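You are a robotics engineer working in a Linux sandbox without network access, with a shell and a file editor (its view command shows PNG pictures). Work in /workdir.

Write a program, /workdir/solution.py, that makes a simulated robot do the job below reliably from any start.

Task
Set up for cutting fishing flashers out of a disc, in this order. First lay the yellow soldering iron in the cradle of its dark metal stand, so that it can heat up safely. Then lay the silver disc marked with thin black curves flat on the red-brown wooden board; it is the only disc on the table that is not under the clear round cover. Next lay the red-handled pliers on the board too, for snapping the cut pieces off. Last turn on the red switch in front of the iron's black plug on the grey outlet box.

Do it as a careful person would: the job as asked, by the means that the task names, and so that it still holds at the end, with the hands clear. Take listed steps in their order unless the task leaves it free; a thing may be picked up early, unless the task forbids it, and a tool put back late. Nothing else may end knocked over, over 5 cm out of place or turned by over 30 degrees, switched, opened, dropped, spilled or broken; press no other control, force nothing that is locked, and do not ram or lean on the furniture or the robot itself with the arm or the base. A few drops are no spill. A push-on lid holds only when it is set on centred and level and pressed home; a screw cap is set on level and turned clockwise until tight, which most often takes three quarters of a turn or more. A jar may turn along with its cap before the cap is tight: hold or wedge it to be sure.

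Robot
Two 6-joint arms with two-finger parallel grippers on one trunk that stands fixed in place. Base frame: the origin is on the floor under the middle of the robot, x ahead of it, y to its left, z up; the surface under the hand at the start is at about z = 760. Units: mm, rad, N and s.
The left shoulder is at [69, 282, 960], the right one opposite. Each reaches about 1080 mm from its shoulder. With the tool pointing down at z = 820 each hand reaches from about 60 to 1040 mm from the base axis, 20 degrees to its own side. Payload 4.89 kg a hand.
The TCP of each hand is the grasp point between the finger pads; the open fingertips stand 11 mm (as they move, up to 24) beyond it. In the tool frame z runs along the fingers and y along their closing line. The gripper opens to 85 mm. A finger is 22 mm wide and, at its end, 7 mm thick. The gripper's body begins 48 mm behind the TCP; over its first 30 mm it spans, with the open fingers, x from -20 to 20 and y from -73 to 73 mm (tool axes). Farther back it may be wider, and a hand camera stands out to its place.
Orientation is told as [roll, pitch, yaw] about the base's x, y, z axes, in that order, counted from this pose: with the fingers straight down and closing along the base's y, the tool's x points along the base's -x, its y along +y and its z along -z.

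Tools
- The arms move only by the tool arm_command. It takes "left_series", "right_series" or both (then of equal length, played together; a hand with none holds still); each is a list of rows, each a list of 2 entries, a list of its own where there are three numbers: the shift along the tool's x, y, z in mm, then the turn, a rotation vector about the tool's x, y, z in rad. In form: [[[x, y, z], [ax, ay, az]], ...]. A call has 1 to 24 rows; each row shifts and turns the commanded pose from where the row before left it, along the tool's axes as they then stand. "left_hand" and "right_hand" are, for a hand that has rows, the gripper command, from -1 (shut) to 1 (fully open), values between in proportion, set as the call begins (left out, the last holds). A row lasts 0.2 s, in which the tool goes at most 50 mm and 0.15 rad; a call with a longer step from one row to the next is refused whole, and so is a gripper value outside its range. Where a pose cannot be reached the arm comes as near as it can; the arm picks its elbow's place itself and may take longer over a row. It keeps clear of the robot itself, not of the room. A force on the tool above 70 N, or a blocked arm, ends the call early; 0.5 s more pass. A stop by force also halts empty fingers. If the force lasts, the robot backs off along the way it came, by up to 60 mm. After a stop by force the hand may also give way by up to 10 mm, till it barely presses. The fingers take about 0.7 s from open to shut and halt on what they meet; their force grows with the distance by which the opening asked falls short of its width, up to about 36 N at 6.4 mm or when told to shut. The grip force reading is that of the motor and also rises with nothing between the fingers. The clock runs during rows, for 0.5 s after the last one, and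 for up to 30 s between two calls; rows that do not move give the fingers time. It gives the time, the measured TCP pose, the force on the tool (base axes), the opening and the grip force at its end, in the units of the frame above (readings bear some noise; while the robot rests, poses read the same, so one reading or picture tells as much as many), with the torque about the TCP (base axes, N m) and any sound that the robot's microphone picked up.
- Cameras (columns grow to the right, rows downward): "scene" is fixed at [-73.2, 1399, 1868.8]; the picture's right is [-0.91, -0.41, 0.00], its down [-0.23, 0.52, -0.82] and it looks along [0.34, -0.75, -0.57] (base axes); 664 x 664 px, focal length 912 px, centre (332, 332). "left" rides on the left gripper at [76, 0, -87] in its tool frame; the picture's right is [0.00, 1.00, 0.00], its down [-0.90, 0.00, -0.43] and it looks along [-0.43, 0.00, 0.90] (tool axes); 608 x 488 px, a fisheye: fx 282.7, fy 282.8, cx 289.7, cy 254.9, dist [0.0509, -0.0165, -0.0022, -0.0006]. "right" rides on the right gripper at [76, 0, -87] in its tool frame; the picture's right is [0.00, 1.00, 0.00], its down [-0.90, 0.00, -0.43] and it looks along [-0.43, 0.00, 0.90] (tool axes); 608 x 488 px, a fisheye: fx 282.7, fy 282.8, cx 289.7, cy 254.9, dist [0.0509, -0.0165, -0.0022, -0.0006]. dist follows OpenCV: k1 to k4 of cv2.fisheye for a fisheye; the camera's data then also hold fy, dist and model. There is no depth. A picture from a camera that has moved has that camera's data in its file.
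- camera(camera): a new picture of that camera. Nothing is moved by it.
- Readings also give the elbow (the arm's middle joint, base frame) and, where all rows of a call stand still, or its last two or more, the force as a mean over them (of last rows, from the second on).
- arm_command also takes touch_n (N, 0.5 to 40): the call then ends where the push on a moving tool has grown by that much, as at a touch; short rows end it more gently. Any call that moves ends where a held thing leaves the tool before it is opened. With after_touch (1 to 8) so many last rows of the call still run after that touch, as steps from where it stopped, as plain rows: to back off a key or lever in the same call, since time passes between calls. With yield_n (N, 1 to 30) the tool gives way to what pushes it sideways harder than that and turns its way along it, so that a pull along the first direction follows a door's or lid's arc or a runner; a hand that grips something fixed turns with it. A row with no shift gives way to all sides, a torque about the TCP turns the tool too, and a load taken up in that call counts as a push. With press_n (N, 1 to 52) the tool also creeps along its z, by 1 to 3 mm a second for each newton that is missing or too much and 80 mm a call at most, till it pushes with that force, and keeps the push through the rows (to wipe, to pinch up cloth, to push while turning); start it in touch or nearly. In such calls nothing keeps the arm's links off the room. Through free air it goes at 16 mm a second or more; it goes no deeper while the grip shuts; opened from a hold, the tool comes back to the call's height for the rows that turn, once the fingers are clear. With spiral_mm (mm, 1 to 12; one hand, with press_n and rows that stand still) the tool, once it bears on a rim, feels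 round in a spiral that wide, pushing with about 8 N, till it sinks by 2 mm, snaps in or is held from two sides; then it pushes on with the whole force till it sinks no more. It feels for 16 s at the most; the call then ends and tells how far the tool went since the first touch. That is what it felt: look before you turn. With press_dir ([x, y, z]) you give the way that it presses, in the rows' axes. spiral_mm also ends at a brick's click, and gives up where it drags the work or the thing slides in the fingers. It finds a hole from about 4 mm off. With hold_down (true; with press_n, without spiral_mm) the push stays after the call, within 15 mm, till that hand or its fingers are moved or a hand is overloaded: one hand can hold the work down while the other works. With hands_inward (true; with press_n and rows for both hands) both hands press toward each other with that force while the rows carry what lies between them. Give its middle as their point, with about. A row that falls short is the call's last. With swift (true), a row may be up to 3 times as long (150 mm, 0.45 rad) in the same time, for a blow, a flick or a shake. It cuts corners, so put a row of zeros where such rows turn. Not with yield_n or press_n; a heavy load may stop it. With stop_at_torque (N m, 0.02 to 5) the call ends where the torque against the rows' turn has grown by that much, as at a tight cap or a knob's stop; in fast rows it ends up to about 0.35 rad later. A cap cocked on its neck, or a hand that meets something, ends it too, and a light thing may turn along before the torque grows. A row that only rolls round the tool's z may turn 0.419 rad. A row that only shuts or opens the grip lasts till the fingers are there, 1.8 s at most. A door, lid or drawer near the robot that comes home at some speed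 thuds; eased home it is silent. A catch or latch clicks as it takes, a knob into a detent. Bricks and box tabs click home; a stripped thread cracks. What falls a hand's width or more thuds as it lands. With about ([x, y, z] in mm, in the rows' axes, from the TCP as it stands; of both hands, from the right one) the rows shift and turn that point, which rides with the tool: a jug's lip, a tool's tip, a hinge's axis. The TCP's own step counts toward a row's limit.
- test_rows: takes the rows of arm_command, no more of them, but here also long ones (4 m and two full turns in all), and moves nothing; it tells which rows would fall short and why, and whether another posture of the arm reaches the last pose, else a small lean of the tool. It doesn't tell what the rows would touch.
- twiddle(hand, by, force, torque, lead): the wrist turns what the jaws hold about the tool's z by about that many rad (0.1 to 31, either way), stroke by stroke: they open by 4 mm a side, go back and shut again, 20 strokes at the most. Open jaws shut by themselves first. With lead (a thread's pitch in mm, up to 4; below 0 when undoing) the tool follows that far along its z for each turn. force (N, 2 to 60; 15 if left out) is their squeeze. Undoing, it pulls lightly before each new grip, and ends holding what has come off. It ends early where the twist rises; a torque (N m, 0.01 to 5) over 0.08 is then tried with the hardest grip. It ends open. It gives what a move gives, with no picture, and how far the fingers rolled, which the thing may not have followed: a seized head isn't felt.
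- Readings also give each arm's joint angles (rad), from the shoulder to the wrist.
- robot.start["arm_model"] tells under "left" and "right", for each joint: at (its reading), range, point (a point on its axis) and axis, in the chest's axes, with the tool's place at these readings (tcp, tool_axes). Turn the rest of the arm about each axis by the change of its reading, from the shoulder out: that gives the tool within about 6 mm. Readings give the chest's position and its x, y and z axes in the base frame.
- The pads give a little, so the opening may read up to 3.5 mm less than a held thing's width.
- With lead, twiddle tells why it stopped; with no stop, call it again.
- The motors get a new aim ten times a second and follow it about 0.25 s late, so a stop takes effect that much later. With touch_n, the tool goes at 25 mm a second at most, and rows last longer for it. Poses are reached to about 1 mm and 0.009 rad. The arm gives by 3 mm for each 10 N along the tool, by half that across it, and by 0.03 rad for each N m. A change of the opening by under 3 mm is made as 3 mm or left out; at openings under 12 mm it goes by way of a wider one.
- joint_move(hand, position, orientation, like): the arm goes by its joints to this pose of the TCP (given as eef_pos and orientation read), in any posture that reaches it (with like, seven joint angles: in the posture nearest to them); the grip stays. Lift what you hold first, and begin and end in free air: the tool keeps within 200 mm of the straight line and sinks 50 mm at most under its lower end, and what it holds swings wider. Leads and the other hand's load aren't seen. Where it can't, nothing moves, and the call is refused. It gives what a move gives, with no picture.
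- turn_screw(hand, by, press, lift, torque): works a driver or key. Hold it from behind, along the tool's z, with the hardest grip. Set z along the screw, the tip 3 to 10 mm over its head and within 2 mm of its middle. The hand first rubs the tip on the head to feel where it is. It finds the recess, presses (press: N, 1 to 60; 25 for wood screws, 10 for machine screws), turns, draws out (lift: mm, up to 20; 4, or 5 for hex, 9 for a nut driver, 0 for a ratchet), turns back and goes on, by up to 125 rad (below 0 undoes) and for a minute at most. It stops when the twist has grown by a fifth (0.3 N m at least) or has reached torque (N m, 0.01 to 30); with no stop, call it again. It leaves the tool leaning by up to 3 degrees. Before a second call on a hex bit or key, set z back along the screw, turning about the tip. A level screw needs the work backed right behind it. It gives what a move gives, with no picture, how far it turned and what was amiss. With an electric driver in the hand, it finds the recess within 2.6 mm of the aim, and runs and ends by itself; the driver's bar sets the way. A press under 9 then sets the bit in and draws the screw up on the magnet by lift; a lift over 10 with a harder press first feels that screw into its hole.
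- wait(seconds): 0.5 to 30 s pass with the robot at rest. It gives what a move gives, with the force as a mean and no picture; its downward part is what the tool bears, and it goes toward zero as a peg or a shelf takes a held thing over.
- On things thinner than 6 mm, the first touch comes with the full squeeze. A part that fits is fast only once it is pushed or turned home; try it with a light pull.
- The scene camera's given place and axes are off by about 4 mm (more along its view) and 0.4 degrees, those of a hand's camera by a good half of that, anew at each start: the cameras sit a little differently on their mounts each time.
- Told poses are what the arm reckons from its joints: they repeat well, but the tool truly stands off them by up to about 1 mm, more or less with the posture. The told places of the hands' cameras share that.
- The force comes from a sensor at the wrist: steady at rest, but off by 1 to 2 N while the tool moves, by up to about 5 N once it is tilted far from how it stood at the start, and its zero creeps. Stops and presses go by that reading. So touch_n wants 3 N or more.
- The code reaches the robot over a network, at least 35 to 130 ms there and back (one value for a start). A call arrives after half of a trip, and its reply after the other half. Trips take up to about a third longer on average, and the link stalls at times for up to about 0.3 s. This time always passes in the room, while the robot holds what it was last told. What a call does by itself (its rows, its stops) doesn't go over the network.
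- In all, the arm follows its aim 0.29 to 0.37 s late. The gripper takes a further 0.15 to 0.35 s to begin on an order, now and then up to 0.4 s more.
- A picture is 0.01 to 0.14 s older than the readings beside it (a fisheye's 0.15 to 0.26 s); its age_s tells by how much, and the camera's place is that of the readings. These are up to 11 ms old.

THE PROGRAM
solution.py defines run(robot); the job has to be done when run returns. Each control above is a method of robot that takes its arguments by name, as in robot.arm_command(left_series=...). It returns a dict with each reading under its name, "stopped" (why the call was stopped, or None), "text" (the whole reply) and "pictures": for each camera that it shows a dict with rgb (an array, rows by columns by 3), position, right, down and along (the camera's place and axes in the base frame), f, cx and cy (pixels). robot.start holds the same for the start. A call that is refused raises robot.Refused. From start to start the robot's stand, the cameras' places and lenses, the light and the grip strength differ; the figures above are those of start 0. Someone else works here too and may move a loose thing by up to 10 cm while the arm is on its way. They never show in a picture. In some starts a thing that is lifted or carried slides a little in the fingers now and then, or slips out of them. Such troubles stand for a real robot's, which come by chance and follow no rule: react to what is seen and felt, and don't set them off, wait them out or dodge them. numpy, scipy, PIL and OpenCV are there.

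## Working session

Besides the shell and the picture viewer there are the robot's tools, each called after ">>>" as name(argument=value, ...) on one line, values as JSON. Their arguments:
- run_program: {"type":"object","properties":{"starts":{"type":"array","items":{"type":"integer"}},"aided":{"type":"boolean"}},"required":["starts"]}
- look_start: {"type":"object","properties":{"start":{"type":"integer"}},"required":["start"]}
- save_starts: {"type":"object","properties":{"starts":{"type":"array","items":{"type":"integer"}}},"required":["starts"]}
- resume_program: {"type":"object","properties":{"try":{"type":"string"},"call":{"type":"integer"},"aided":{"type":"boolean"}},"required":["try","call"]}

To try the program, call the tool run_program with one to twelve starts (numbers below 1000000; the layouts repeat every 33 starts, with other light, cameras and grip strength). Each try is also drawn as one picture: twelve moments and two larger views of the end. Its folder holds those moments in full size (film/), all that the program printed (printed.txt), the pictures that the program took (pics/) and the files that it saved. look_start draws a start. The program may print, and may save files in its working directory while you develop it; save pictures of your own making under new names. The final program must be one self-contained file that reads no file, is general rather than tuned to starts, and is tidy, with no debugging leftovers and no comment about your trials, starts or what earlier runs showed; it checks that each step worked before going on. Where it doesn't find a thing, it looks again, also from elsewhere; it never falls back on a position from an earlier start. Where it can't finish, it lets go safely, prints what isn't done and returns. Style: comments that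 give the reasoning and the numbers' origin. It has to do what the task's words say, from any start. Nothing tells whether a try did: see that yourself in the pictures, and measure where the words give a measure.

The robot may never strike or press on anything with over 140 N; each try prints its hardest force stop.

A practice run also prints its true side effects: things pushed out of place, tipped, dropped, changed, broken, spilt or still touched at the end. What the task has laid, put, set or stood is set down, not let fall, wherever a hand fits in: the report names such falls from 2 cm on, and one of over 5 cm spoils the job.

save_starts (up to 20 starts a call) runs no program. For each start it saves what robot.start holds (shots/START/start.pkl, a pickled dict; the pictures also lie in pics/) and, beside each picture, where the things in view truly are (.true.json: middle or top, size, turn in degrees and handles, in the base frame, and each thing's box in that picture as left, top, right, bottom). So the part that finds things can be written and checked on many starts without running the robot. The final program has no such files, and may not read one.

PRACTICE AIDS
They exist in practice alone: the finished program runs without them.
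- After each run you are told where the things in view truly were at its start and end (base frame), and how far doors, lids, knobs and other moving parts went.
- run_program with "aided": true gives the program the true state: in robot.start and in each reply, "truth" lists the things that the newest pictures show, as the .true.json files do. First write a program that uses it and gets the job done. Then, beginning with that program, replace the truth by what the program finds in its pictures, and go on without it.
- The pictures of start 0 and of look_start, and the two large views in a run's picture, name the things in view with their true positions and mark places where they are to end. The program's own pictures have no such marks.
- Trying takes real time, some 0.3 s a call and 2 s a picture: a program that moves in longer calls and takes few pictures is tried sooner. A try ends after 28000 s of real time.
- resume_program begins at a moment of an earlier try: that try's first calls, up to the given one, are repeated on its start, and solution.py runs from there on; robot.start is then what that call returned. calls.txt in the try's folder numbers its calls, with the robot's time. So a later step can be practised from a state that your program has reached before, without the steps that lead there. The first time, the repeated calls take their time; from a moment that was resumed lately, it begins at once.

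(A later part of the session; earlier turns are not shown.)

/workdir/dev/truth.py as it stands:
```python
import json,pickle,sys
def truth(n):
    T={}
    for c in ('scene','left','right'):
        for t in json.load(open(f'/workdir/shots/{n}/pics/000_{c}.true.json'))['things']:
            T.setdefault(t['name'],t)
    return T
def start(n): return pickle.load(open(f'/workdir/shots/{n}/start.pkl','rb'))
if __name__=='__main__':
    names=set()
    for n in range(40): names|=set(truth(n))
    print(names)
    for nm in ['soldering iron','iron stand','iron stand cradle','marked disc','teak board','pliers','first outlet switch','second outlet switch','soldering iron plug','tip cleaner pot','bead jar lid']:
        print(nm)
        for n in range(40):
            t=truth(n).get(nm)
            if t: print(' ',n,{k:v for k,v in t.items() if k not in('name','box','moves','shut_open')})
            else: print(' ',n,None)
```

View /workdir/out/a.png

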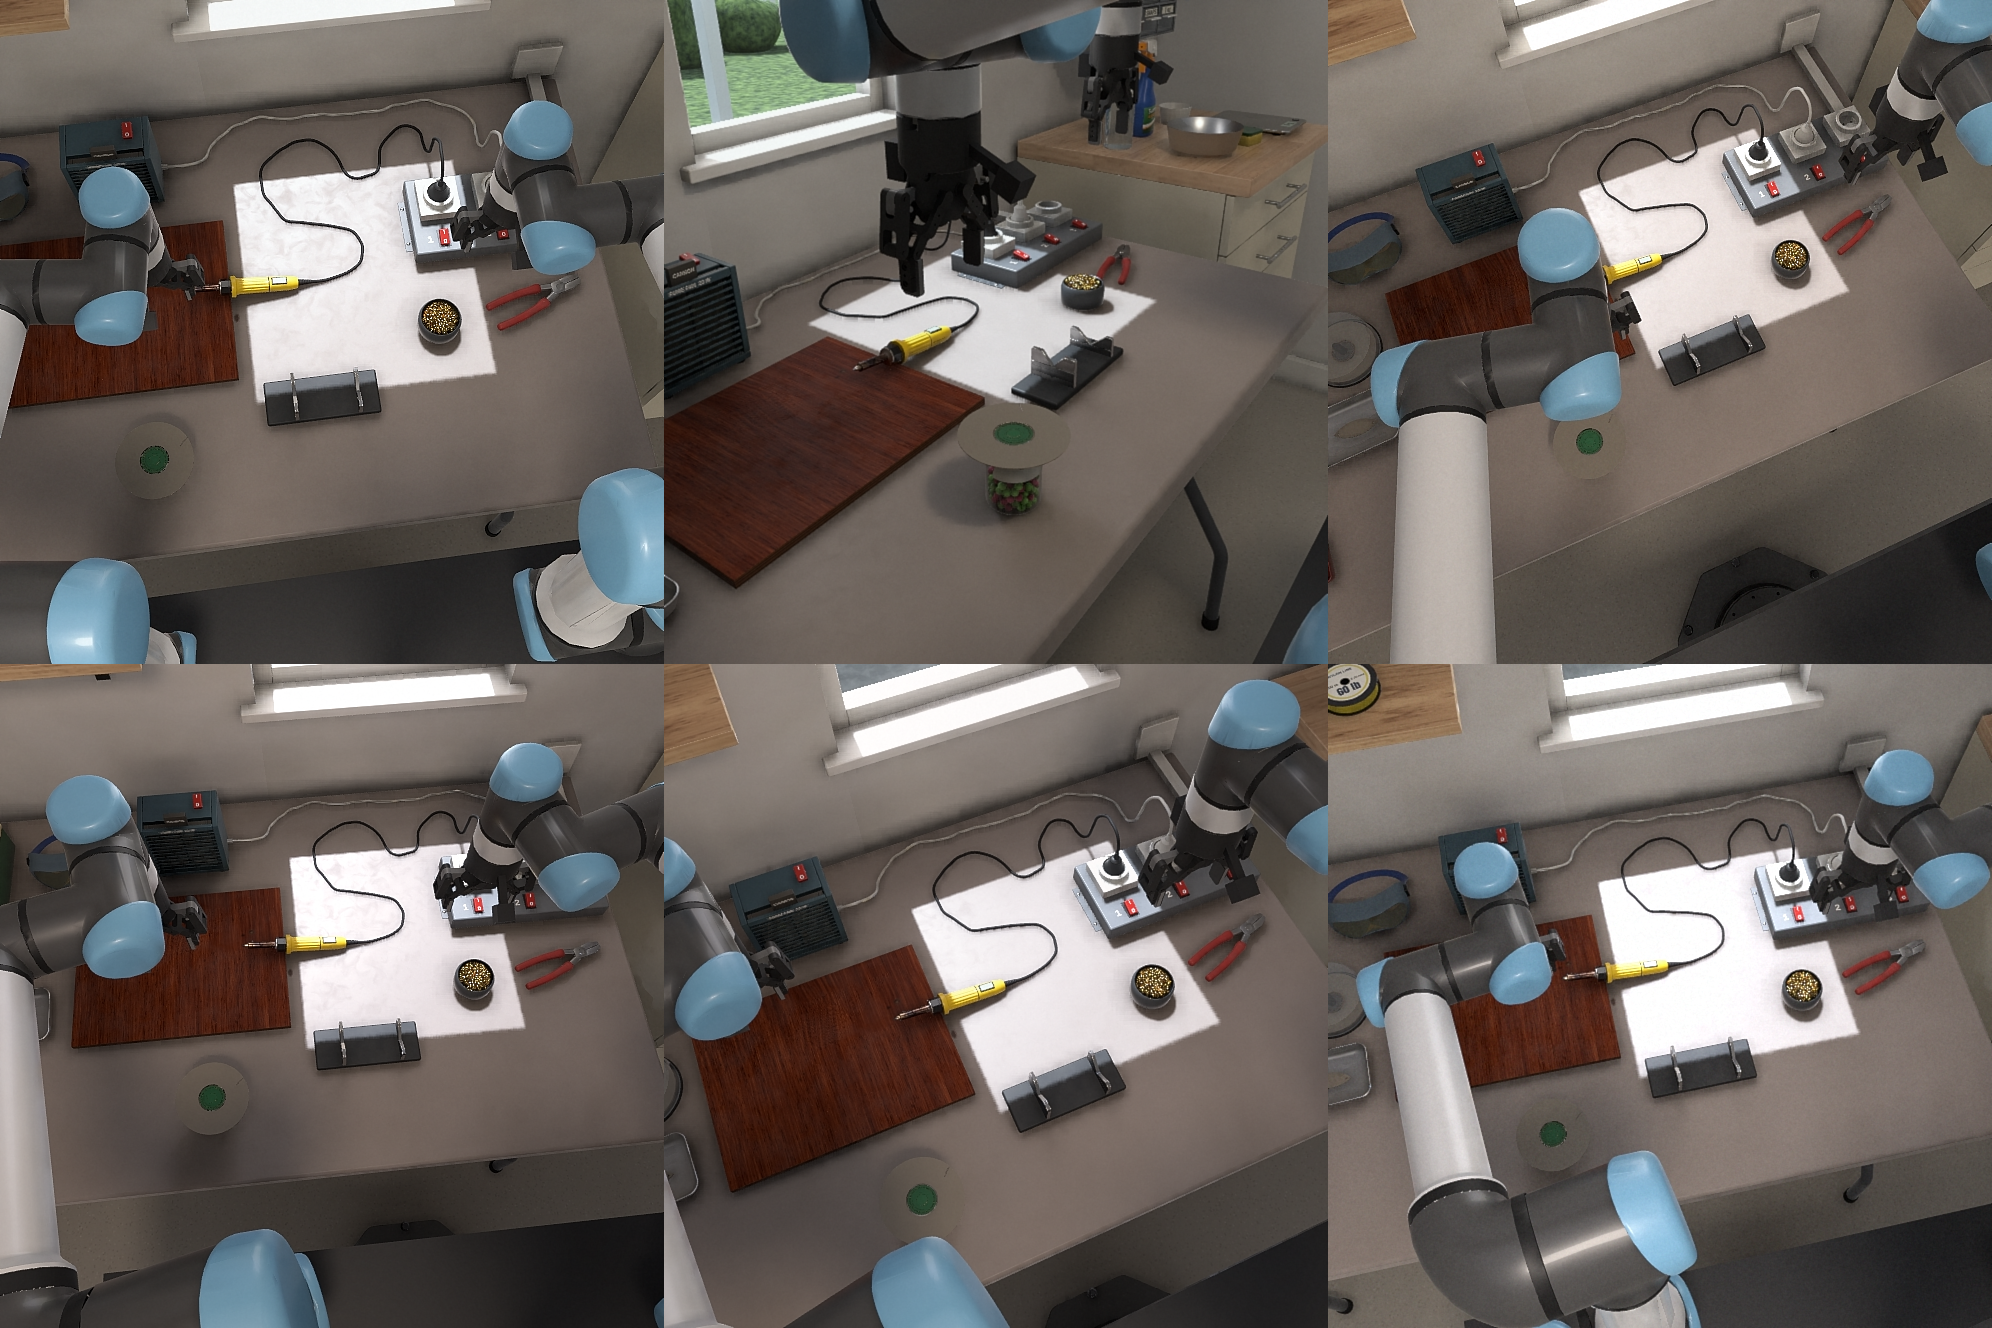

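```bash
cd /workdir
cat > dev/lib0.py <<'E'
import numpy as np, cv2, json, pickle
from scipy.spatial.transform import Rotation as Rot
DOWN=np.diag([-1.,1.,-1.])
def rpy2R(o): return Rot.from_euler('xyz',o).as_matrix()@DOWN
def R2rpy(R): return Rot.from_matrix(R@DOWN).as_euler('xyz')
def frame(z,y):
    z=np.array(z,float); z/=np.linalg.norm(z); y=np.array(y,float); y-=z*(y@z); y/=np.linalg.norm(y)
    return np.column_stack([np.cross(y,z),y,z])
class Arm:
    def __init__(s,robot,side): s.r=robot; s.side=side; s.read(robot.start)
    def read(s,rep):
        s.rep=rep; s.p=np.array(rep[s.side+'_eef_pos'],float); s.R=rpy2R(rep[s.side+'_orientation'])
        s.F=np.array(rep[s.side+'_contact_force']); s.w=rep[s.side+'_grip_width']; s.q=rep[s.side+'_joint angles']
        return rep
    def rows(s,p,R,step=45,astep=0.14):
        p=np.array(p,float); rv=Rot.from_matrix(s.R.T@R).as_rotvec()
        n=max(1,int(np.ceil(max(np.linalg.norm(p-s.p)/step,np.linalg.norm(rv)/astep))))
        out=[]; Rc=s.R
        for i in range(n):
            out.append([(Rc.T@(p-s.p)/n).tolist(),(rv/n).tolist()]); Rc=Rc@Rot.from_rotvec(rv/n).as_matrix()
        return out
    def go(s,p,R=None,grip=None,step=45,astep=0.14,**kw):
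        R=s.R if R is None else R
        rows=s.rows(p,R,step,astep)
        for i in range(0,len(rows),24):
            a={s.side+'_series':rows[i:i+24]}
            if grip is not None: a[s.side+'_hand']=grip
            rep=s.read(s.r.arm_command(**a,**kw))
            if rep['stopped']: break
        print(s.side,'go',np.round(p,1),'->',s.p,'ang',round(Rot.from_matrix(s.R.T@R).magnitude(),3),'F',s.F,'w',s.w,'q',s.q,rep['stopped'],list(rep['pictures']))
        return rep
    def grip(s,g):
        rep=s.read(s.r.arm_command(**{s.side+'_series':[[[0,0,0],[0,0,0]]],s.side+'_hand':g}))
        print(s.side,'grip',g,s.w,rep[s.side+'_grip_force'],s.F); return rep
    def pic(s):
        return s.r.camera(camera=s.side)['pictures'][s.side]
E
cat dev/lib0.py - > solution.py <<'E'
def run(robot):
    L=Arm(robot,'left'); Rr=Arm(robot,'right')
    P={}
    def over(A,name,xy,z,yaw=0,pitch=0):
        # camera's optical axis through the point
        R=rpy2R([0,pitch,yaw]); al=R@np.array([-.43,0,.903]); 
        cam=np.array(xy,float)-al*z
        rep=A.go(cam-R@np.array([76,0,-87]),R)
        P[name]=A.pic()
        return rep
    rep=over(L,'iron',[712,103,780],230); print(rep['text'])
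    over(L,'iron2',[712,103,780],200,0,0.44)
    over(L,'stand',[500,0,790],220,0,0.44)
    over(L,'stand2',[500,0,790],200,-1.2,0)
    over(L,'stand3',[500,0,790],200,0,0)
    L.go(L.p+[0,0,100])
    over(L,'disc',[410,270,847],200,0,0.44)
    over(L,'disc2',[410,270,847],200,0,0)
    over(Rr,'pliers',[623,-393,768],200,0,0.44)
    over(Rr,'switch',[751,-247,802],220,0,0.)
    over(Rr,'switch2',[751,-247,802],200,0,0.44)
    over(Rr,'switch3',[751,-247,802],200,1.3,0.)
    pickle.dump(P,open('P.pkl','wb'))
E
```

```text
(no output)
```

>>> run_program(starts=[0], aided=true)

```text
start 0: the program ran to its end; ended at 28 s after 23 calls; force stops 0; side effects: none; picture: runs/003_start0/film.png
truly, at the start (base frame, mm): soldering iron middle [712.0, 103.0, 782.0], turned -90.0 degrees; iron stand cradle top [500.0, -10.0, 784.0], turned -90.0 degrees; marked disc middle [410.0, 270.0, 847.0], turned -90.0 degrees; teak board middle [700.0, 335.0, 766.0], turned -90.0 degrees; pliers middle [623.0, -393.0, 768.0], turned -72.0 degrees; first outlet switch middle [751.0, -247.0, 802.0], turned to -14.0 degrees (shut -14.0, open 14.0); brass wool middle [605.0, -215.0, 785.0], turned -70.0 degrees; tip cleaner pot middle [605.0, -215.0, 779.0], turned -70.0 degrees; iron stand middle [500.0, 0.0, 787.0], turned -90.0 degrees; second outlet switch middle [751.0, -350.0, 802.0], turned to -14.0 degrees (shut -14.0, open 14.0); fume fan switch middle [960.0, 270.0, 916.0], turned to -14.0 degrees (shut -14.0, open 14.0); bead jar lid middle [410.0, 270.0, 839.0], turned -90.0 degrees; dusty carbon filter middle [919.0, 310.0, 854.0], turned -90.0 degrees; soldering iron plug middle [825.0, -247.0, 827.0], turned -90.0 degrees; fishing line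 spool middle [966.0, 420.0, 1300.0], turned -71.0 degrees; fume fan plug middle [825.0, -350.0, 827.0], turned -90.0 degrees
truly, at the end (base frame, mm): soldering iron middle [712.0, 103.0, 782.0], turned -90.0 degrees; iron stand cradle top [500.0, -10.0, 784.0], turned -90.0 degrees; marked disc middle [410.0, 270.0, 847.0], turned -90.0 degrees; teak board middle [700.0, 335.0, 766.0], turned -90.0 degrees; pliers middle [623.0, -393.0, 768.0], turned -72.0 degrees; first outlet switch middle [751.0, -247.0, 802.0], turned to -14.0 degrees (shut -14.0, open 14.0); bead jar lid middle [410.0, 270.0, 839.0], turned -90.0 degrees; soldering iron plug middle [825.0, -247.0, 827.0], turned -90.0 degrees; second outlet switch middle [751.0, -350.0, 802.0], turned to -14.0 degrees (shut -14.0, open 14.0); fume fan plug middle [825.0, -350.0, 827.0], turned -90.0 degrees; bead jar middle [410.0, 270.0, 801.0], turned -90.0 degrees; brass wool middle [605.0, -215.0, 785.0], turned -70.0 degrees; tip cleaner pot middle [605.0, -215.0, 779.0], turned -70.0 degrees; third outlet switch middle [751.0, -453.0, 802.0], turned to -14.0 degrees (shut -14.0, open 14.0); soldering iron cord middle [893.0, -112.0, 784.0]; fume fan cord middle [995.0, -153.0, 789.0]
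truly, parts that move: first outlet switch turns from -14 (shut) to 14 (open) degrees: -14 at the start, -14 to -14 on the way, -14 at the end; second outlet switch turns from -14 (shut) to 14 (open) degrees: -14 at the start, -14 to -14 on the way, -14 at the end; fume fan switch turns from -14 (shut) to 14 (open) degrees: -14 at the start, -14 to -14 on the way, -14 at the end; third outlet switch turns from -14 (shut) to 14 (open) degrees: -14 at the start, -14 to -14 on the way, -14 at the end
.4  0.  -0.2] w 85.3 q [0.276, 0.595, 0.0, 1.422, 2.018, 1.571, 0.274] None []
clock: 3.0
left_eef_pos: [689.4, 103.1, 900.6]
left_orientation: [0.0, 0.0, -0.002]
left_contact_force: [-0.4, 0.0, -0.2]
left_torque: [0.0, -0.05, 0.01]
left_grip_width: 85.3
left_grip_force: 0.1
left_joint angles: [0.276, 0.595, 0.0, 1.422, 2.018, 1.571, 0.274]
left_elbow: [287.0, 348.9, 1312.0]
right_eef_pos: [515.4, -219.1, 1020.8]
right_orientation: [0.0, 0.001, 0.0]
right_contact_force: [0.1, -0.6, -0.3]
right_torque: [0.07, -0.01, 0.01]
right_grip_width: 85.3
right_grip_force: 0.0
right_joint angles: [0.143, 0.016, 0.0, 1.871, 1.887, 1.571, 0.143]
right_elbow: [66.0, -412.1, 1385.0]
left joints allow a turn about the tool's z of: [3.316, -2.793]
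chest position: [-0.2, 0.0, 959.9]
chest axes: [[1.0, 0.0, 0.0], [0.0, 1.0, 0.0], [0.0, 0.0, 1.0]]
left go [742.8 103.  868.9] -> [742.3 103.1 869.1] ang 0.003 F [-0.7  0.6 -0.1] w 85.3 q [0.225, 1.002, 0.0, 0.719, 1.292, 1.477, 0.202] None []
left go [530.7   0.  898.9] -> [531.8  -1.1 899. ] ang 0.005 F [-0.9  0.7 -0.5] w 85.3 q [0.443, 0.616, 0.0, 1.347, 1.56, 1.386, 0.41] None []
left go [496.4   9.3 883.6] -> [496.3   9.2 883.7] ang 0.004 F [ 0.5 -0.4  0.1] w 85.3 q [0.529, 0.396, 0.0, 1.791, 2.187, 1.566, -0.672] None []
left go [490.    0.  883.6] -> [4.898e+02 2.000e-01 8.839e+02] ang 0.005 F [-0.3 -0.2 -0.1] w 85.3 q [0.548, 0.398, 0.0, 1.787, 2.189, 1.571, 0.552] None []
left go [4.898e+02 2.000e-01 9.839e+02] -> [ 4.901e+02 -1.000e-01  9.838e+02] ang 0.006 F [-0.1 -0.5 -0.1] w 85.3 q [0.552, 0.288, 0.0, 1.653, 1.941, 1.574, 0.552] None []
left go [440.8 270.  935.9] -> [440.7 269.9 935.6] ang 0.007 F [-1.1  0.9 -0.3] w 85.3 q [0.031, 0.122, 0.0, 1.939, 1.621, 1.553, 0.023] None []
left go [400.  270.  940.6] -> [400.6 269.8 941.2] ang 0.0 F [-0.2 -0.2  0.2] w 85.3 q [0.047, -0.225, 0.0, 2.304, 2.079, 1.571, 0.047] None []
right go [ 653.8 -393.   856.9] -> [ 653.4 -393.2  856.3] ang 0.003 F [-0.2 -1.1  0. ] w 85.3 q [-0.155, 0.627, 0.0, 1.442, 1.63, 1.637, -0.138] None []
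right go [ 732.4 -247.   913.7] -> [ 732.6 -246.6  915. ] ang 0.003 F [-0.5 -0.6 -0.8] w 85.3 q [0.058, 0.559, 0.0, 1.443, 2.002, 1.569, 0.059] None []
right go [ 781.8 -247.   890.9] -> [ 781.4 -247.5  890.1] ang 0.003 F [-0.5 -0.8  0. ] w 85.3 q [0.045, 0.972, 0.0, 0.719, 1.255, 1.55, 0.042] None []
right go [ 748.3 -256.6  895.6] -> [ 748.9 -256.3  896.5] ang 0.005 F [ 0.1 -1.  -1.2] w 85.3 q [0.044, 0.607, 0.0, 1.415, 2.025, 1.574, -1.258] None []
```

```bash
cd /workdir; ls runs/003_start0 runs/003_start0/pics | head -60; cat runs/003_start0/calls.txt | head -5; python3 - <<'E'
import pickle,numpy as np,cv2
from PIL import Image
P=pickle.load(open('runs/003_start0/P.pkl','rb'))
ks=list(P); print(ks)
ims=[P[k]['rgb'] for k in ks]+[np.zeros_like(P[ks[0]]['rgb'])]
Image.fromarray(np.vstack([np.hstack(ims[i:i+3]) for i in (0,3)])).save('out/a.png')
Image.fromarray(np.vstack([np.hstack(ims[i:i+3]) for i in (6,9)])).save('out/b.png')
E
```

```text
runs/003_start0:
P.pkl
calls.txt
film
film.png
pics
printed.txt
solution.py

runs/003_start0/pics:
000_left.json
000_left.png
000_right.json
000_right.png
000_scene.json
000_scene.png
002_left.json
002_left.png
004_left.json
004_left.png
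007_left.json
007_left.png
009_left.json
009_left.png
012_left.json
012_left.png
015_left.json
015_left.png
018_left.json
018_left.png
020_right.json
020_right.png
022_right.json
022_right.png
025_right.json
025_right.png
027_right.json
027_right.png
1 3.0 s arm_command
2 3.1 s camera
3 4.6 s arm_command
4 4.7 s camera
5 7.5 s arm_command
['iron', 'iron2', 'stand', 'stand2', 'stand3', 'disc', 'disc2', 'pliers', 'switch', 'switch2', 'switch3']
```

View /workdir/out/a.png

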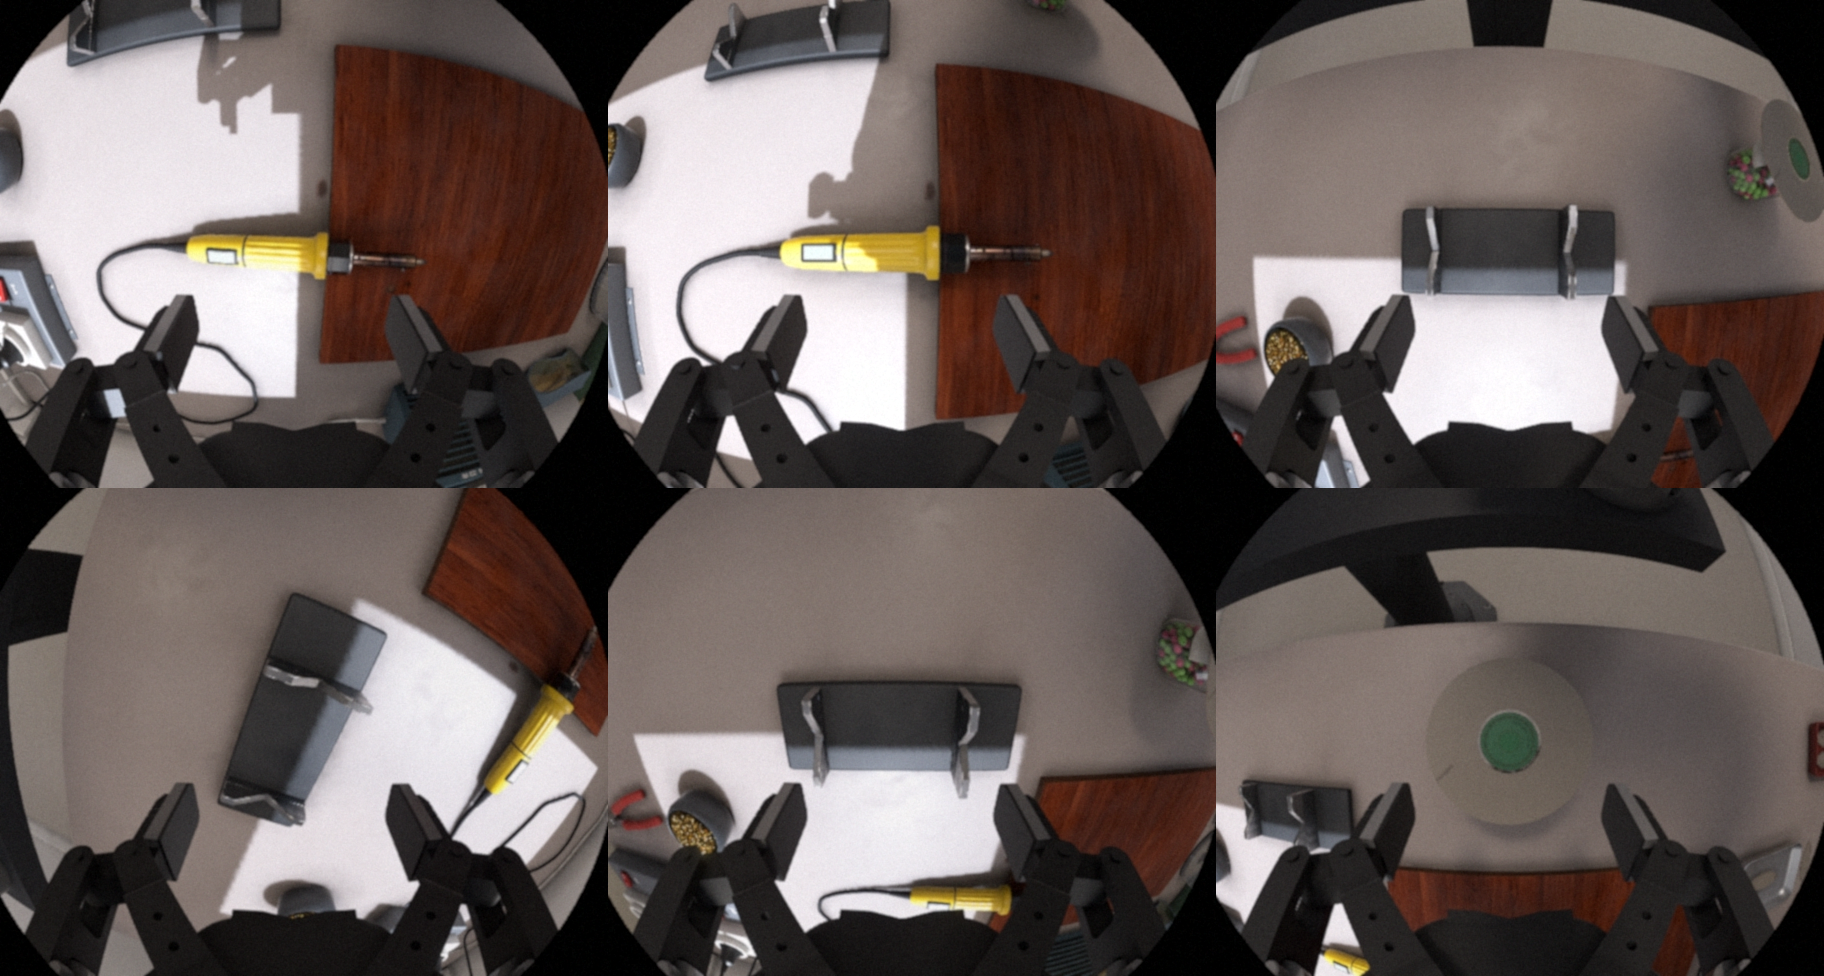

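View /workdir/out/b.png

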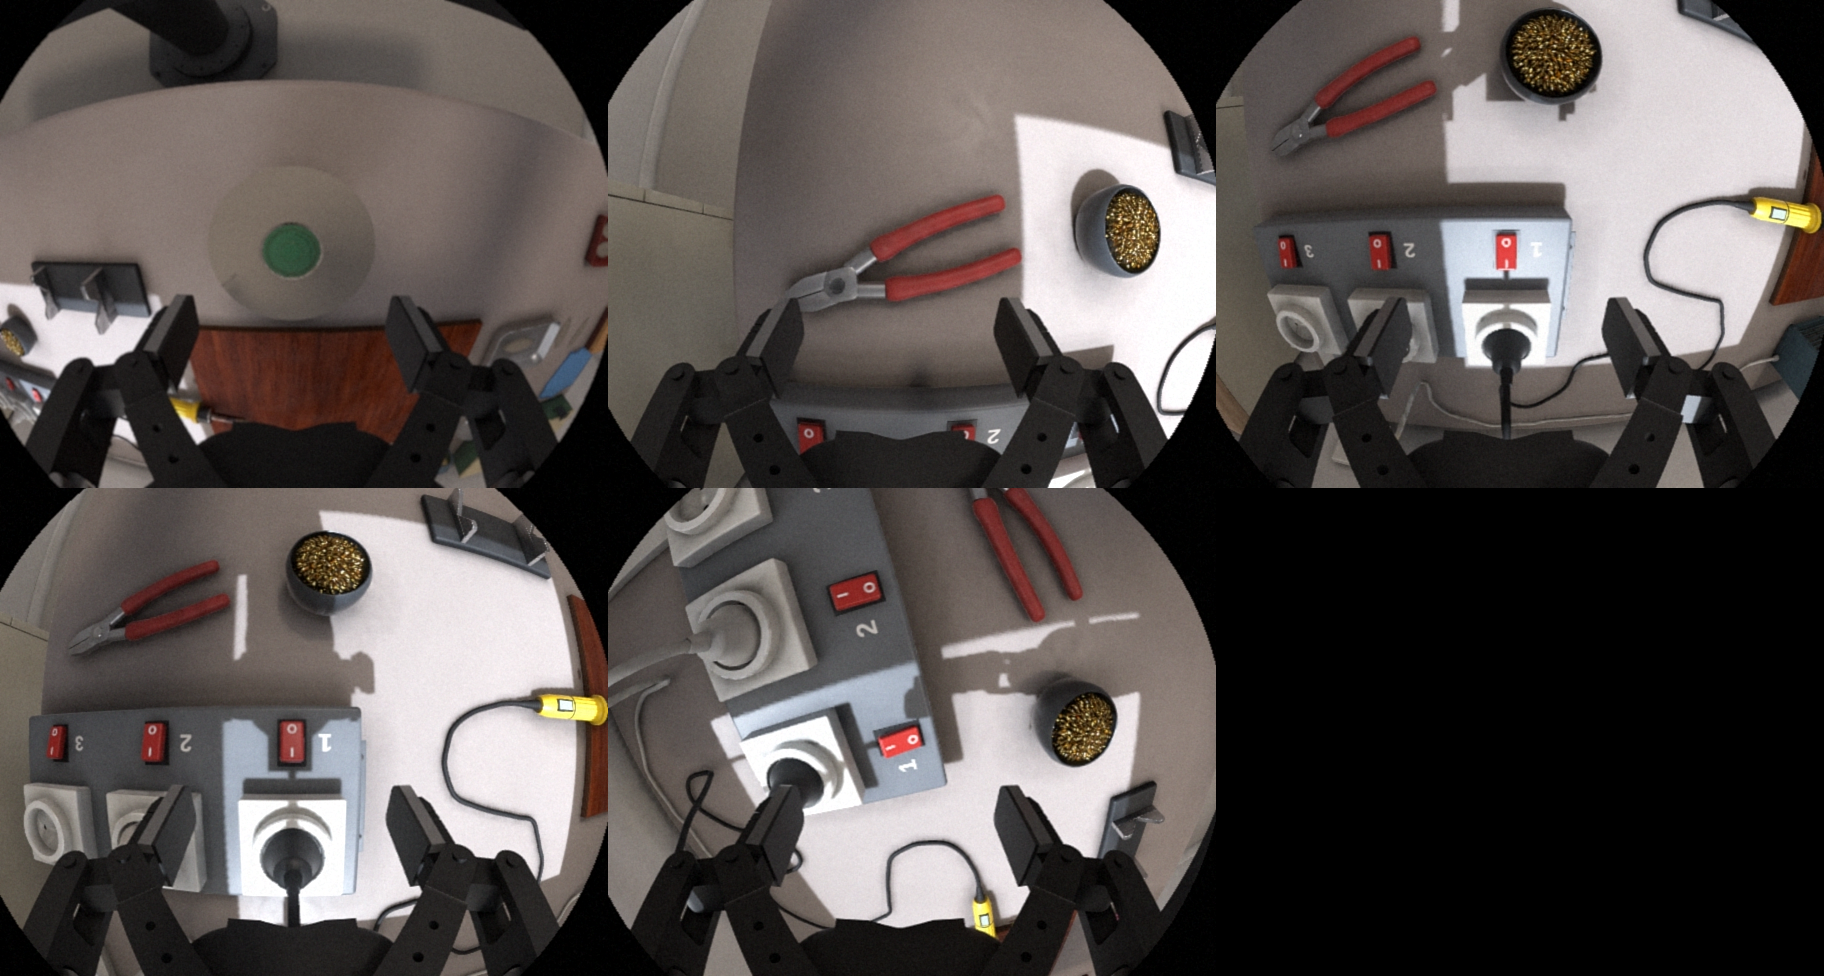

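```bash
cd /workdir; cat > dev/geo.py <<'E'
import numpy as np, cv2
from PIL import Image
def project(pic,P):
    d=np.asarray(P,float)-pic['position']
    x,y,z=d@pic['right'],d@pic['down'],d@pic['along']
    if pic.get('model')=='fisheye':
        r=np.hypot(x,y)+1e-9; t=np.arctan2(r,z); k=pic['dist']; t2=t*t
        s=t*(1+t2*(k[0]+t2*(k[1]+t2*(k[2]+t2*k[3]))))/r
        return np.stack([pic['cx']+pic['f']*x*s,pic['cy']+pic['fy']*y*s],-1)
    z=np.maximum(z,1)
    return np.stack([pic['cx']+pic['f']*x/z,pic['cy']+pic['f']*y/z],-1)
def ray(pic,uv):
    uv=np.asarray(uv,float)
    a=(uv[...,0]-pic['cx'])/pic['f']; b=(uv[...,1]-pic['cy'])/pic.get('fy',pic['f'])
    if pic.get('model')=='fisheye':
        rd=np.hypot(a,b)+1e-9; t=rd.copy(); k=pic['dist']
        for _ in range(8):
            t2=t*t; t=rd/(1+t2*(k[0]+t2*(k[1]+t2*(k[2]+t2*k[3]))))
        a,b,c=a/rd*np.sin(t),b/rd*np.sin(t),np.cos(t)
    else: c=np.ones_like(a)
    d=a[...,None]*pic['right']+b[...,None]*pic['down']+c[...,None]*pic['along']
    return d/np.linalg.norm(d,axis=-1,keepdims=True)
def plane(pic,o,u,v,ur,vr,res):
    a=np.arange(ur[0],ur[1],res); b=np.arange(vr[0],vr[1],res)
    P=np.array(o,float)+a[None,:,None]*np.array(u,float)+b[:,None,None]*np.array(v,float)
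    uv=project(pic,P).astype(np.float32)
    return cv2.remap(pic['rgb'],uv[...,0],uv[...,1],cv2.INTER_CUBIC)
def grid(im,ur,vr,res,step=10):
    im=im.copy()
    for t in range(int(np.ceil(ur[0]/step))*step,ur[1],step):
        x=int((t-ur[0])/res); cv2.line(im,(x,0),(x,8),(0,255,255)); 
        if t%20==0: cv2.putText(im,str(t),(x-8,20),0,.35,(0,255,255))
        for s in range(int(np.ceil(vr[0]/step))*step,vr[1],step):
            y=int((s-vr[0])/res); im[y:y+2,x:x+2]=(0,255,255)
    for t in range(int(np.ceil(vr[0]/step))*step,vr[1],step):
        y=int((t-vr[0])/res); cv2.putText(im,str(t),(0,y+4),0,.35,(0,255,255))
    return im
def mosaic(ims,n,path):
    h=max(i.shape[0] for i in ims); w=max(i.shape[1] for i in ims)
    ims=[i if i.ndim==3 else np.dstack([i]*3) for i in ims]
    ims=[np.pad(i,((0,h-i.shape[0]),(0,w-i.shape[1]),(0,0))) for i in ims]
    while len(ims)%n: ims.append(np.zeros_like(ims[0]))
    Image.fromarray(np.vstack([np.hstack(ims[i:i+n]) for i in range(0,len(ims),n)]).astype(np.uint8)).save(path)
E
python3 - <<'E'
import sys; sys.path.insert(0,'dev')
from geo import *; import pickle
P=pickle.load(open('runs/003_start0/P.pkl','rb'))
def v(k,o,u,vv,ur,vr,res=.35): return grid(plane(P[k],o,u,vv,ur,vr,res),ur,vr,res)
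X,Y,Z=np.eye(3)
ims=[v('iron2',[712,103,782],Y*np.cos(.12)+Z*np.sin(.12),X,(-140,130),(-45,45)),
v('stand',[500,0,768],Y,X,(-130,130),(-50,50)),
v('stand3',[500,0,768],Y,X,(-130,130),(-50,50)),
v('stand',[500,0,800],Y,X,(-130,130),(-50,50)),
v('pliers',[623,-393,772],Y,X,(-130,130),(-55,55)),
v('switch2',[751,-247,803],Y,X,(-130,130),(-40,70))]
mosaic(ims,2,'out/a.png')
E
```

```text
(no output)
```

View /workdir/out/a.png

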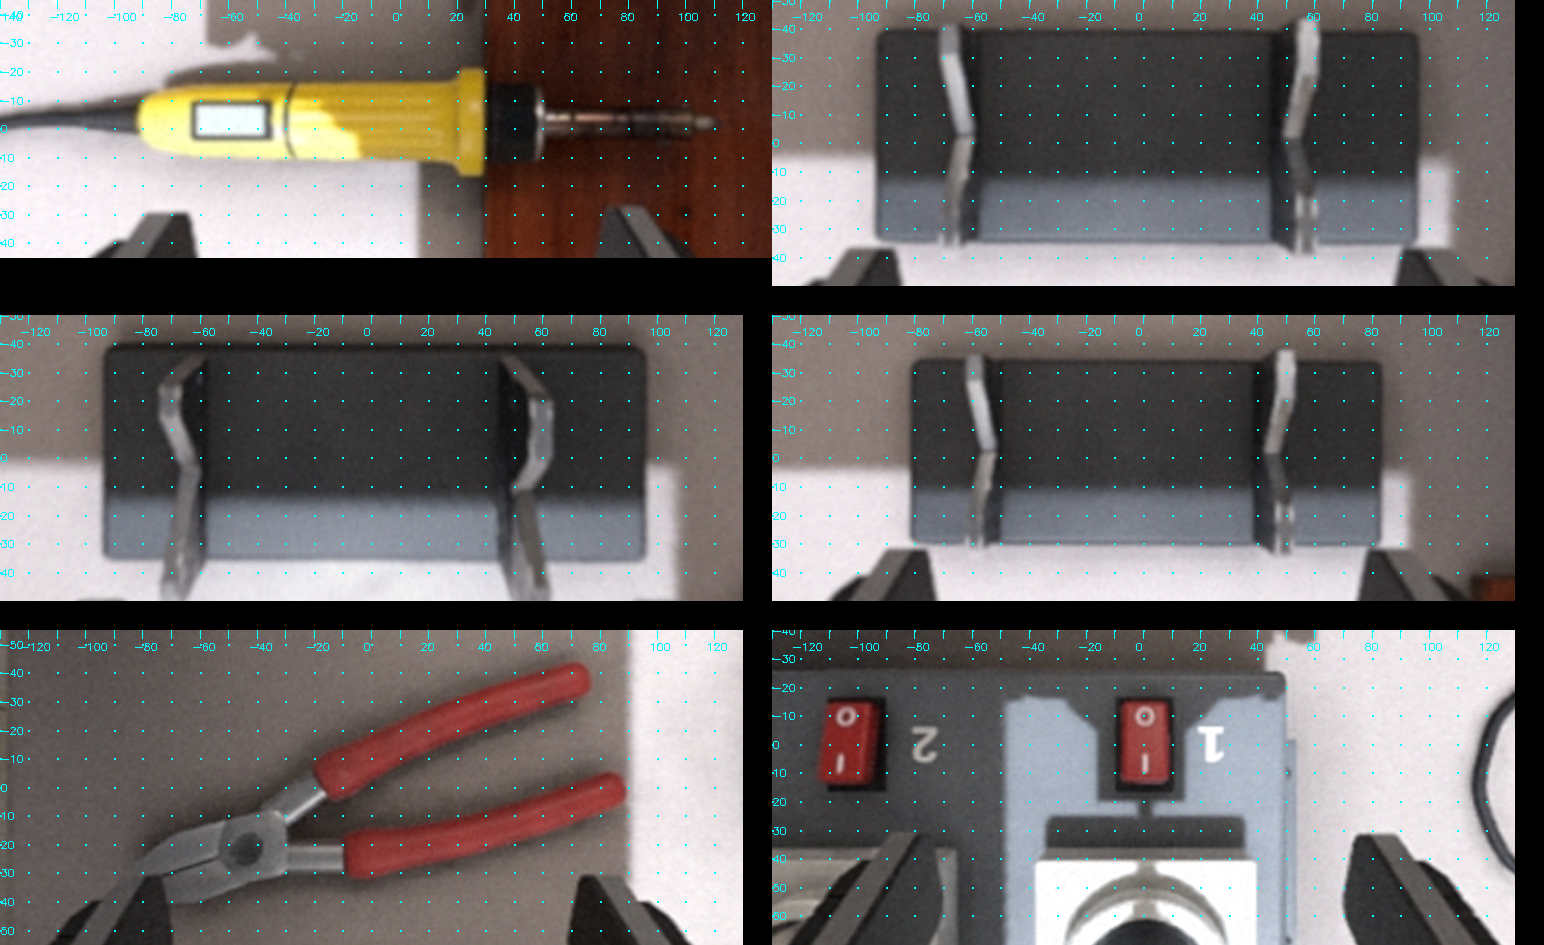

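```bash
cd /workdir; cat dev/lib0.py - > solution.py <<'E'
def run(robot):
    L=Arm(robot,'left'); Rr=Arm(robot,'right')
    P={}
    def over(A,name,xy,z,yaw=0,pitch=0):
        R=rpy2R([0,pitch,yaw]); al=R@np.array([-.43,0,.903]); 
        cam=np.array(xy,float)-al*z
        rep=A.go(cam-R@np.array([76,0,-87]),R)
        P[name]=A.pic()
        return rep
    L.go(L.p+[0,100,50])
    over(Rr,'s1',[500,-60,790],250,1.57,-0.3)
    over(Rr,'s2',[500,-60,790],170,1.57,-0.5)
    over(Rr,'s3',[500,47,795],170,1.57,-0.4)
    over(Rr,'s4',[500,47,795],270,1.57,0)
    over(Rr,'sw',[751,-247,802],280,1.57,0)
    over(Rr,'sw2',[751,-247,802],170,1.57,-0.4)
    over(Rr,'sw3',[751,-247,802],300,1.57,0)
    pickle.dump(P,open('P.pkl','wb'))
E
```

```text
(no output)
```

>>> run_program(starts=[0])

```text
start 0: the program ran to its end; ended at 14 s after 15 calls; force stops 0; side effects: none; picture: runs/004_start0/film.png
truly, at the start (base frame, mm): soldering iron middle [712.0, 103.0, 782.0], turned -90.0 degrees; iron stand cradle top [500.0, -10.0, 784.0], turned -90.0 degrees; marked disc middle [410.0, 270.0, 847.0], turned -90.0 degrees; teak board middle [700.0, 335.0, 766.0], turned -90.0 degrees; pliers middle [623.0, -393.0, 768.0], turned -72.0 degrees; first outlet switch middle [751.0, -247.0, 802.0], turned to -14.0 degrees (shut -14.0, open 14.0); brass wool middle [605.0, -215.0, 785.0], turned -70.0 degrees; tip cleaner pot middle [605.0, -215.0, 779.0], turned -70.0 degrees; iron stand middle [500.0, 0.0, 787.0], turned -90.0 degrees; second outlet switch middle [751.0, -350.0, 802.0], turned to -14.0 degrees (shut -14.0, open 14.0); fume fan switch middle [960.0, 270.0, 916.0], turned to -14.0 degrees (shut -14.0, open 14.0); bead jar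 lid middle [410.0, 270.0, 839.0], turned -90.0 degrees; dusty carbon filter middle [919.0, 310.0, 854.0], turned -90.0 degrees; soldering iron plug middle [825.0, -247.0, 827.0], turned -90.0 degrees; fishing line spool middle [966.0, 420.0, 1300.0], turned -71.0 degrees; fume fan plug middle [825.0, -350.0, 827.0], turned -90.0 degrees
truly, at the end (base frame, mm): soldering iron middle [712.0, 103.0, 782.0], turned -90.0 degrees; iron stand cradle top [500.0, -10.0, 784.0], turned -90.0 degrees; marked disc middle [410.0, 270.0, 847.0], turned -90.0 degrees; teak board middle [700.0, 335.0, 766.0], turned -90.0 degrees; pliers middle [623.0, -393.0, 768.0], turned -72.0 degrees; first outlet switch middle [751.0, -247.0, 802.0], turned to -14.0 degrees (shut -14.0, open 14.0); fume fan plug middle [825.0, -350.0, 827.0], turned -90.0 degrees; soldering iron plug middle [825.0, -247.0, 827.0], turned -90.0 degrees; second outlet switch middle [751.0, -350.0, 802.0], turned to -14.0 degrees (shut -14.0, open 14.0); third outlet switch middle [751.0, -453.0, 802.0], turned to -14.0 degrees (shut -14.0, open 14.0); brass wool middle [605.0, -215.0, 785.0], turned -70.0 degrees; tip cleaner pot middle [605.0, -215.0, 779.0], turned -70.0 degrees; soldering iron cord middle [893.0, -112.0, 784.0]; fishing line spool middle [966.0, 420.0, 1300.0], turned -71.0 degrees; fume fan cord middle [995.0, -153.0, 789.0]; fume fan switch middle [960.0, 270.0, 916.0], turned to -14.0 degrees (shut -14.0, open 14.0)
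truly, parts that move: first outlet switch turns from -14 (shut) to 14 (open) degrees: -14 at the start, -14 to -14 on the way, -14 at the end; second outlet switch turns from -14 (shut) to 14 (open) degrees: -14 at the start, -14 to -14 on the way, -14 at the end; fume fan switch turns from -14 (shut) to 14 (open) degrees: -14 at the start, -14 to -14 on the way, -14 at the end; third outlet switch turns from -14 (shut) to 14 (open) degrees: -14 at the start, -14 to -14 on the way, -14 at the end
left go [ 658.6  424.8 1143.4] -> [ 658.2  425.  1143.8] ang 0.004 F [ 0.1 -0.2  0. ] w 85.3 q [-0.236, 0.216, 0.0, 1.328, 1.543, 1.567, -0.236] None []
right go [ 499.9 -131.1  913.2] -> [ 499.8 -131.3  913.6] ang 0.006 F [ 0.8 -1.9 -0.2] w 85.3 q [0.182, 0.148, 0.0, 2.086, 2.292, 1.274, -1.386] None []
right go [500.  -89.3 849.8] -> [499.6 -89.3 849.7] ang 0.005 F [ 0.4 -1.6 -0.1] w 85.3 q [0.178, 0.318, 0.0, 2.169, 2.583, 1.084, -1.365] None []
right go [500.   23.8 857.4] -> [500.1  24.3 857.6] ang 0.005 F [ 0.8 -1.9 -0.6] w 85.3 q [0.431, 0.429, 0.0, 1.95, 2.552, 1.208, -1.105] None []
right go [500.    6.9 951.8] -> [500.1   5.9 951.2] ang 0.006 F [ 0.1 -0.3 -1.2] w 85.3 q [0.548, 0.342, 0.0, 1.669, 2.012, 1.571, -1.026] None []
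right go [ 751.  -291.4  967.8] -> [ 750.  -293.2  967.4] ang 0.001 F [ 0.6 -0.4 -0.9] w 85.3 q [-0.01, 0.529, 0.0, 1.346, 1.874, 1.571, -1.58] None []
right go [ 751.  -270.2  864.4] -> [ 750.7 -269.4  865.9] ang 0.006 F [ 0.6 -2.   0.2] w 85.3 q [-0.112, 0.625, 0.0, 1.515, 2.1, 1.176, -1.691] None []
right go [ 751.  -300.   985.9] -> [ 751.2 -300.2  984.4] ang 0.009 F [-0.3 -0.4 -1.2] w 85.3 q [-0.023, 0.517, 0.0, 1.319, 1.836, 1.562, -1.59] None []
```

```bash
cd /workdir; python3 - <<'E'
import sys; sys.path.insert(0,'dev')
from geo import *; import pickle
P=pickle.load(open('runs/004_start0/P.pkl','rb'))
def v(k,o,u,vv,ur,vr,res=.25): return grid(plane(P[k],o,u,vv,ur,vr,res),ur,vr,res)
X,Y,Z=np.eye(3)
ims=[v('s1',[500,-62,760],X,-Z,(-60,60),(-70,15)),v('s2',[500,-62,760],X,-Z,(-60,60),(-70,15)),v('s3',[500,45,760],X,-Z,(-60,60),(-70,15)),
v('s4',[500,45,760],X,-Z,(-60,60),(-70,15)),v('sw2',[751,-255,760],X,-Z,(-40,80),(-90,-5)),P['sw2']['rgb'][50:390,60:540]]
mosaic(ims,3,'out/a.png')
E
```

```text
(no output)
```

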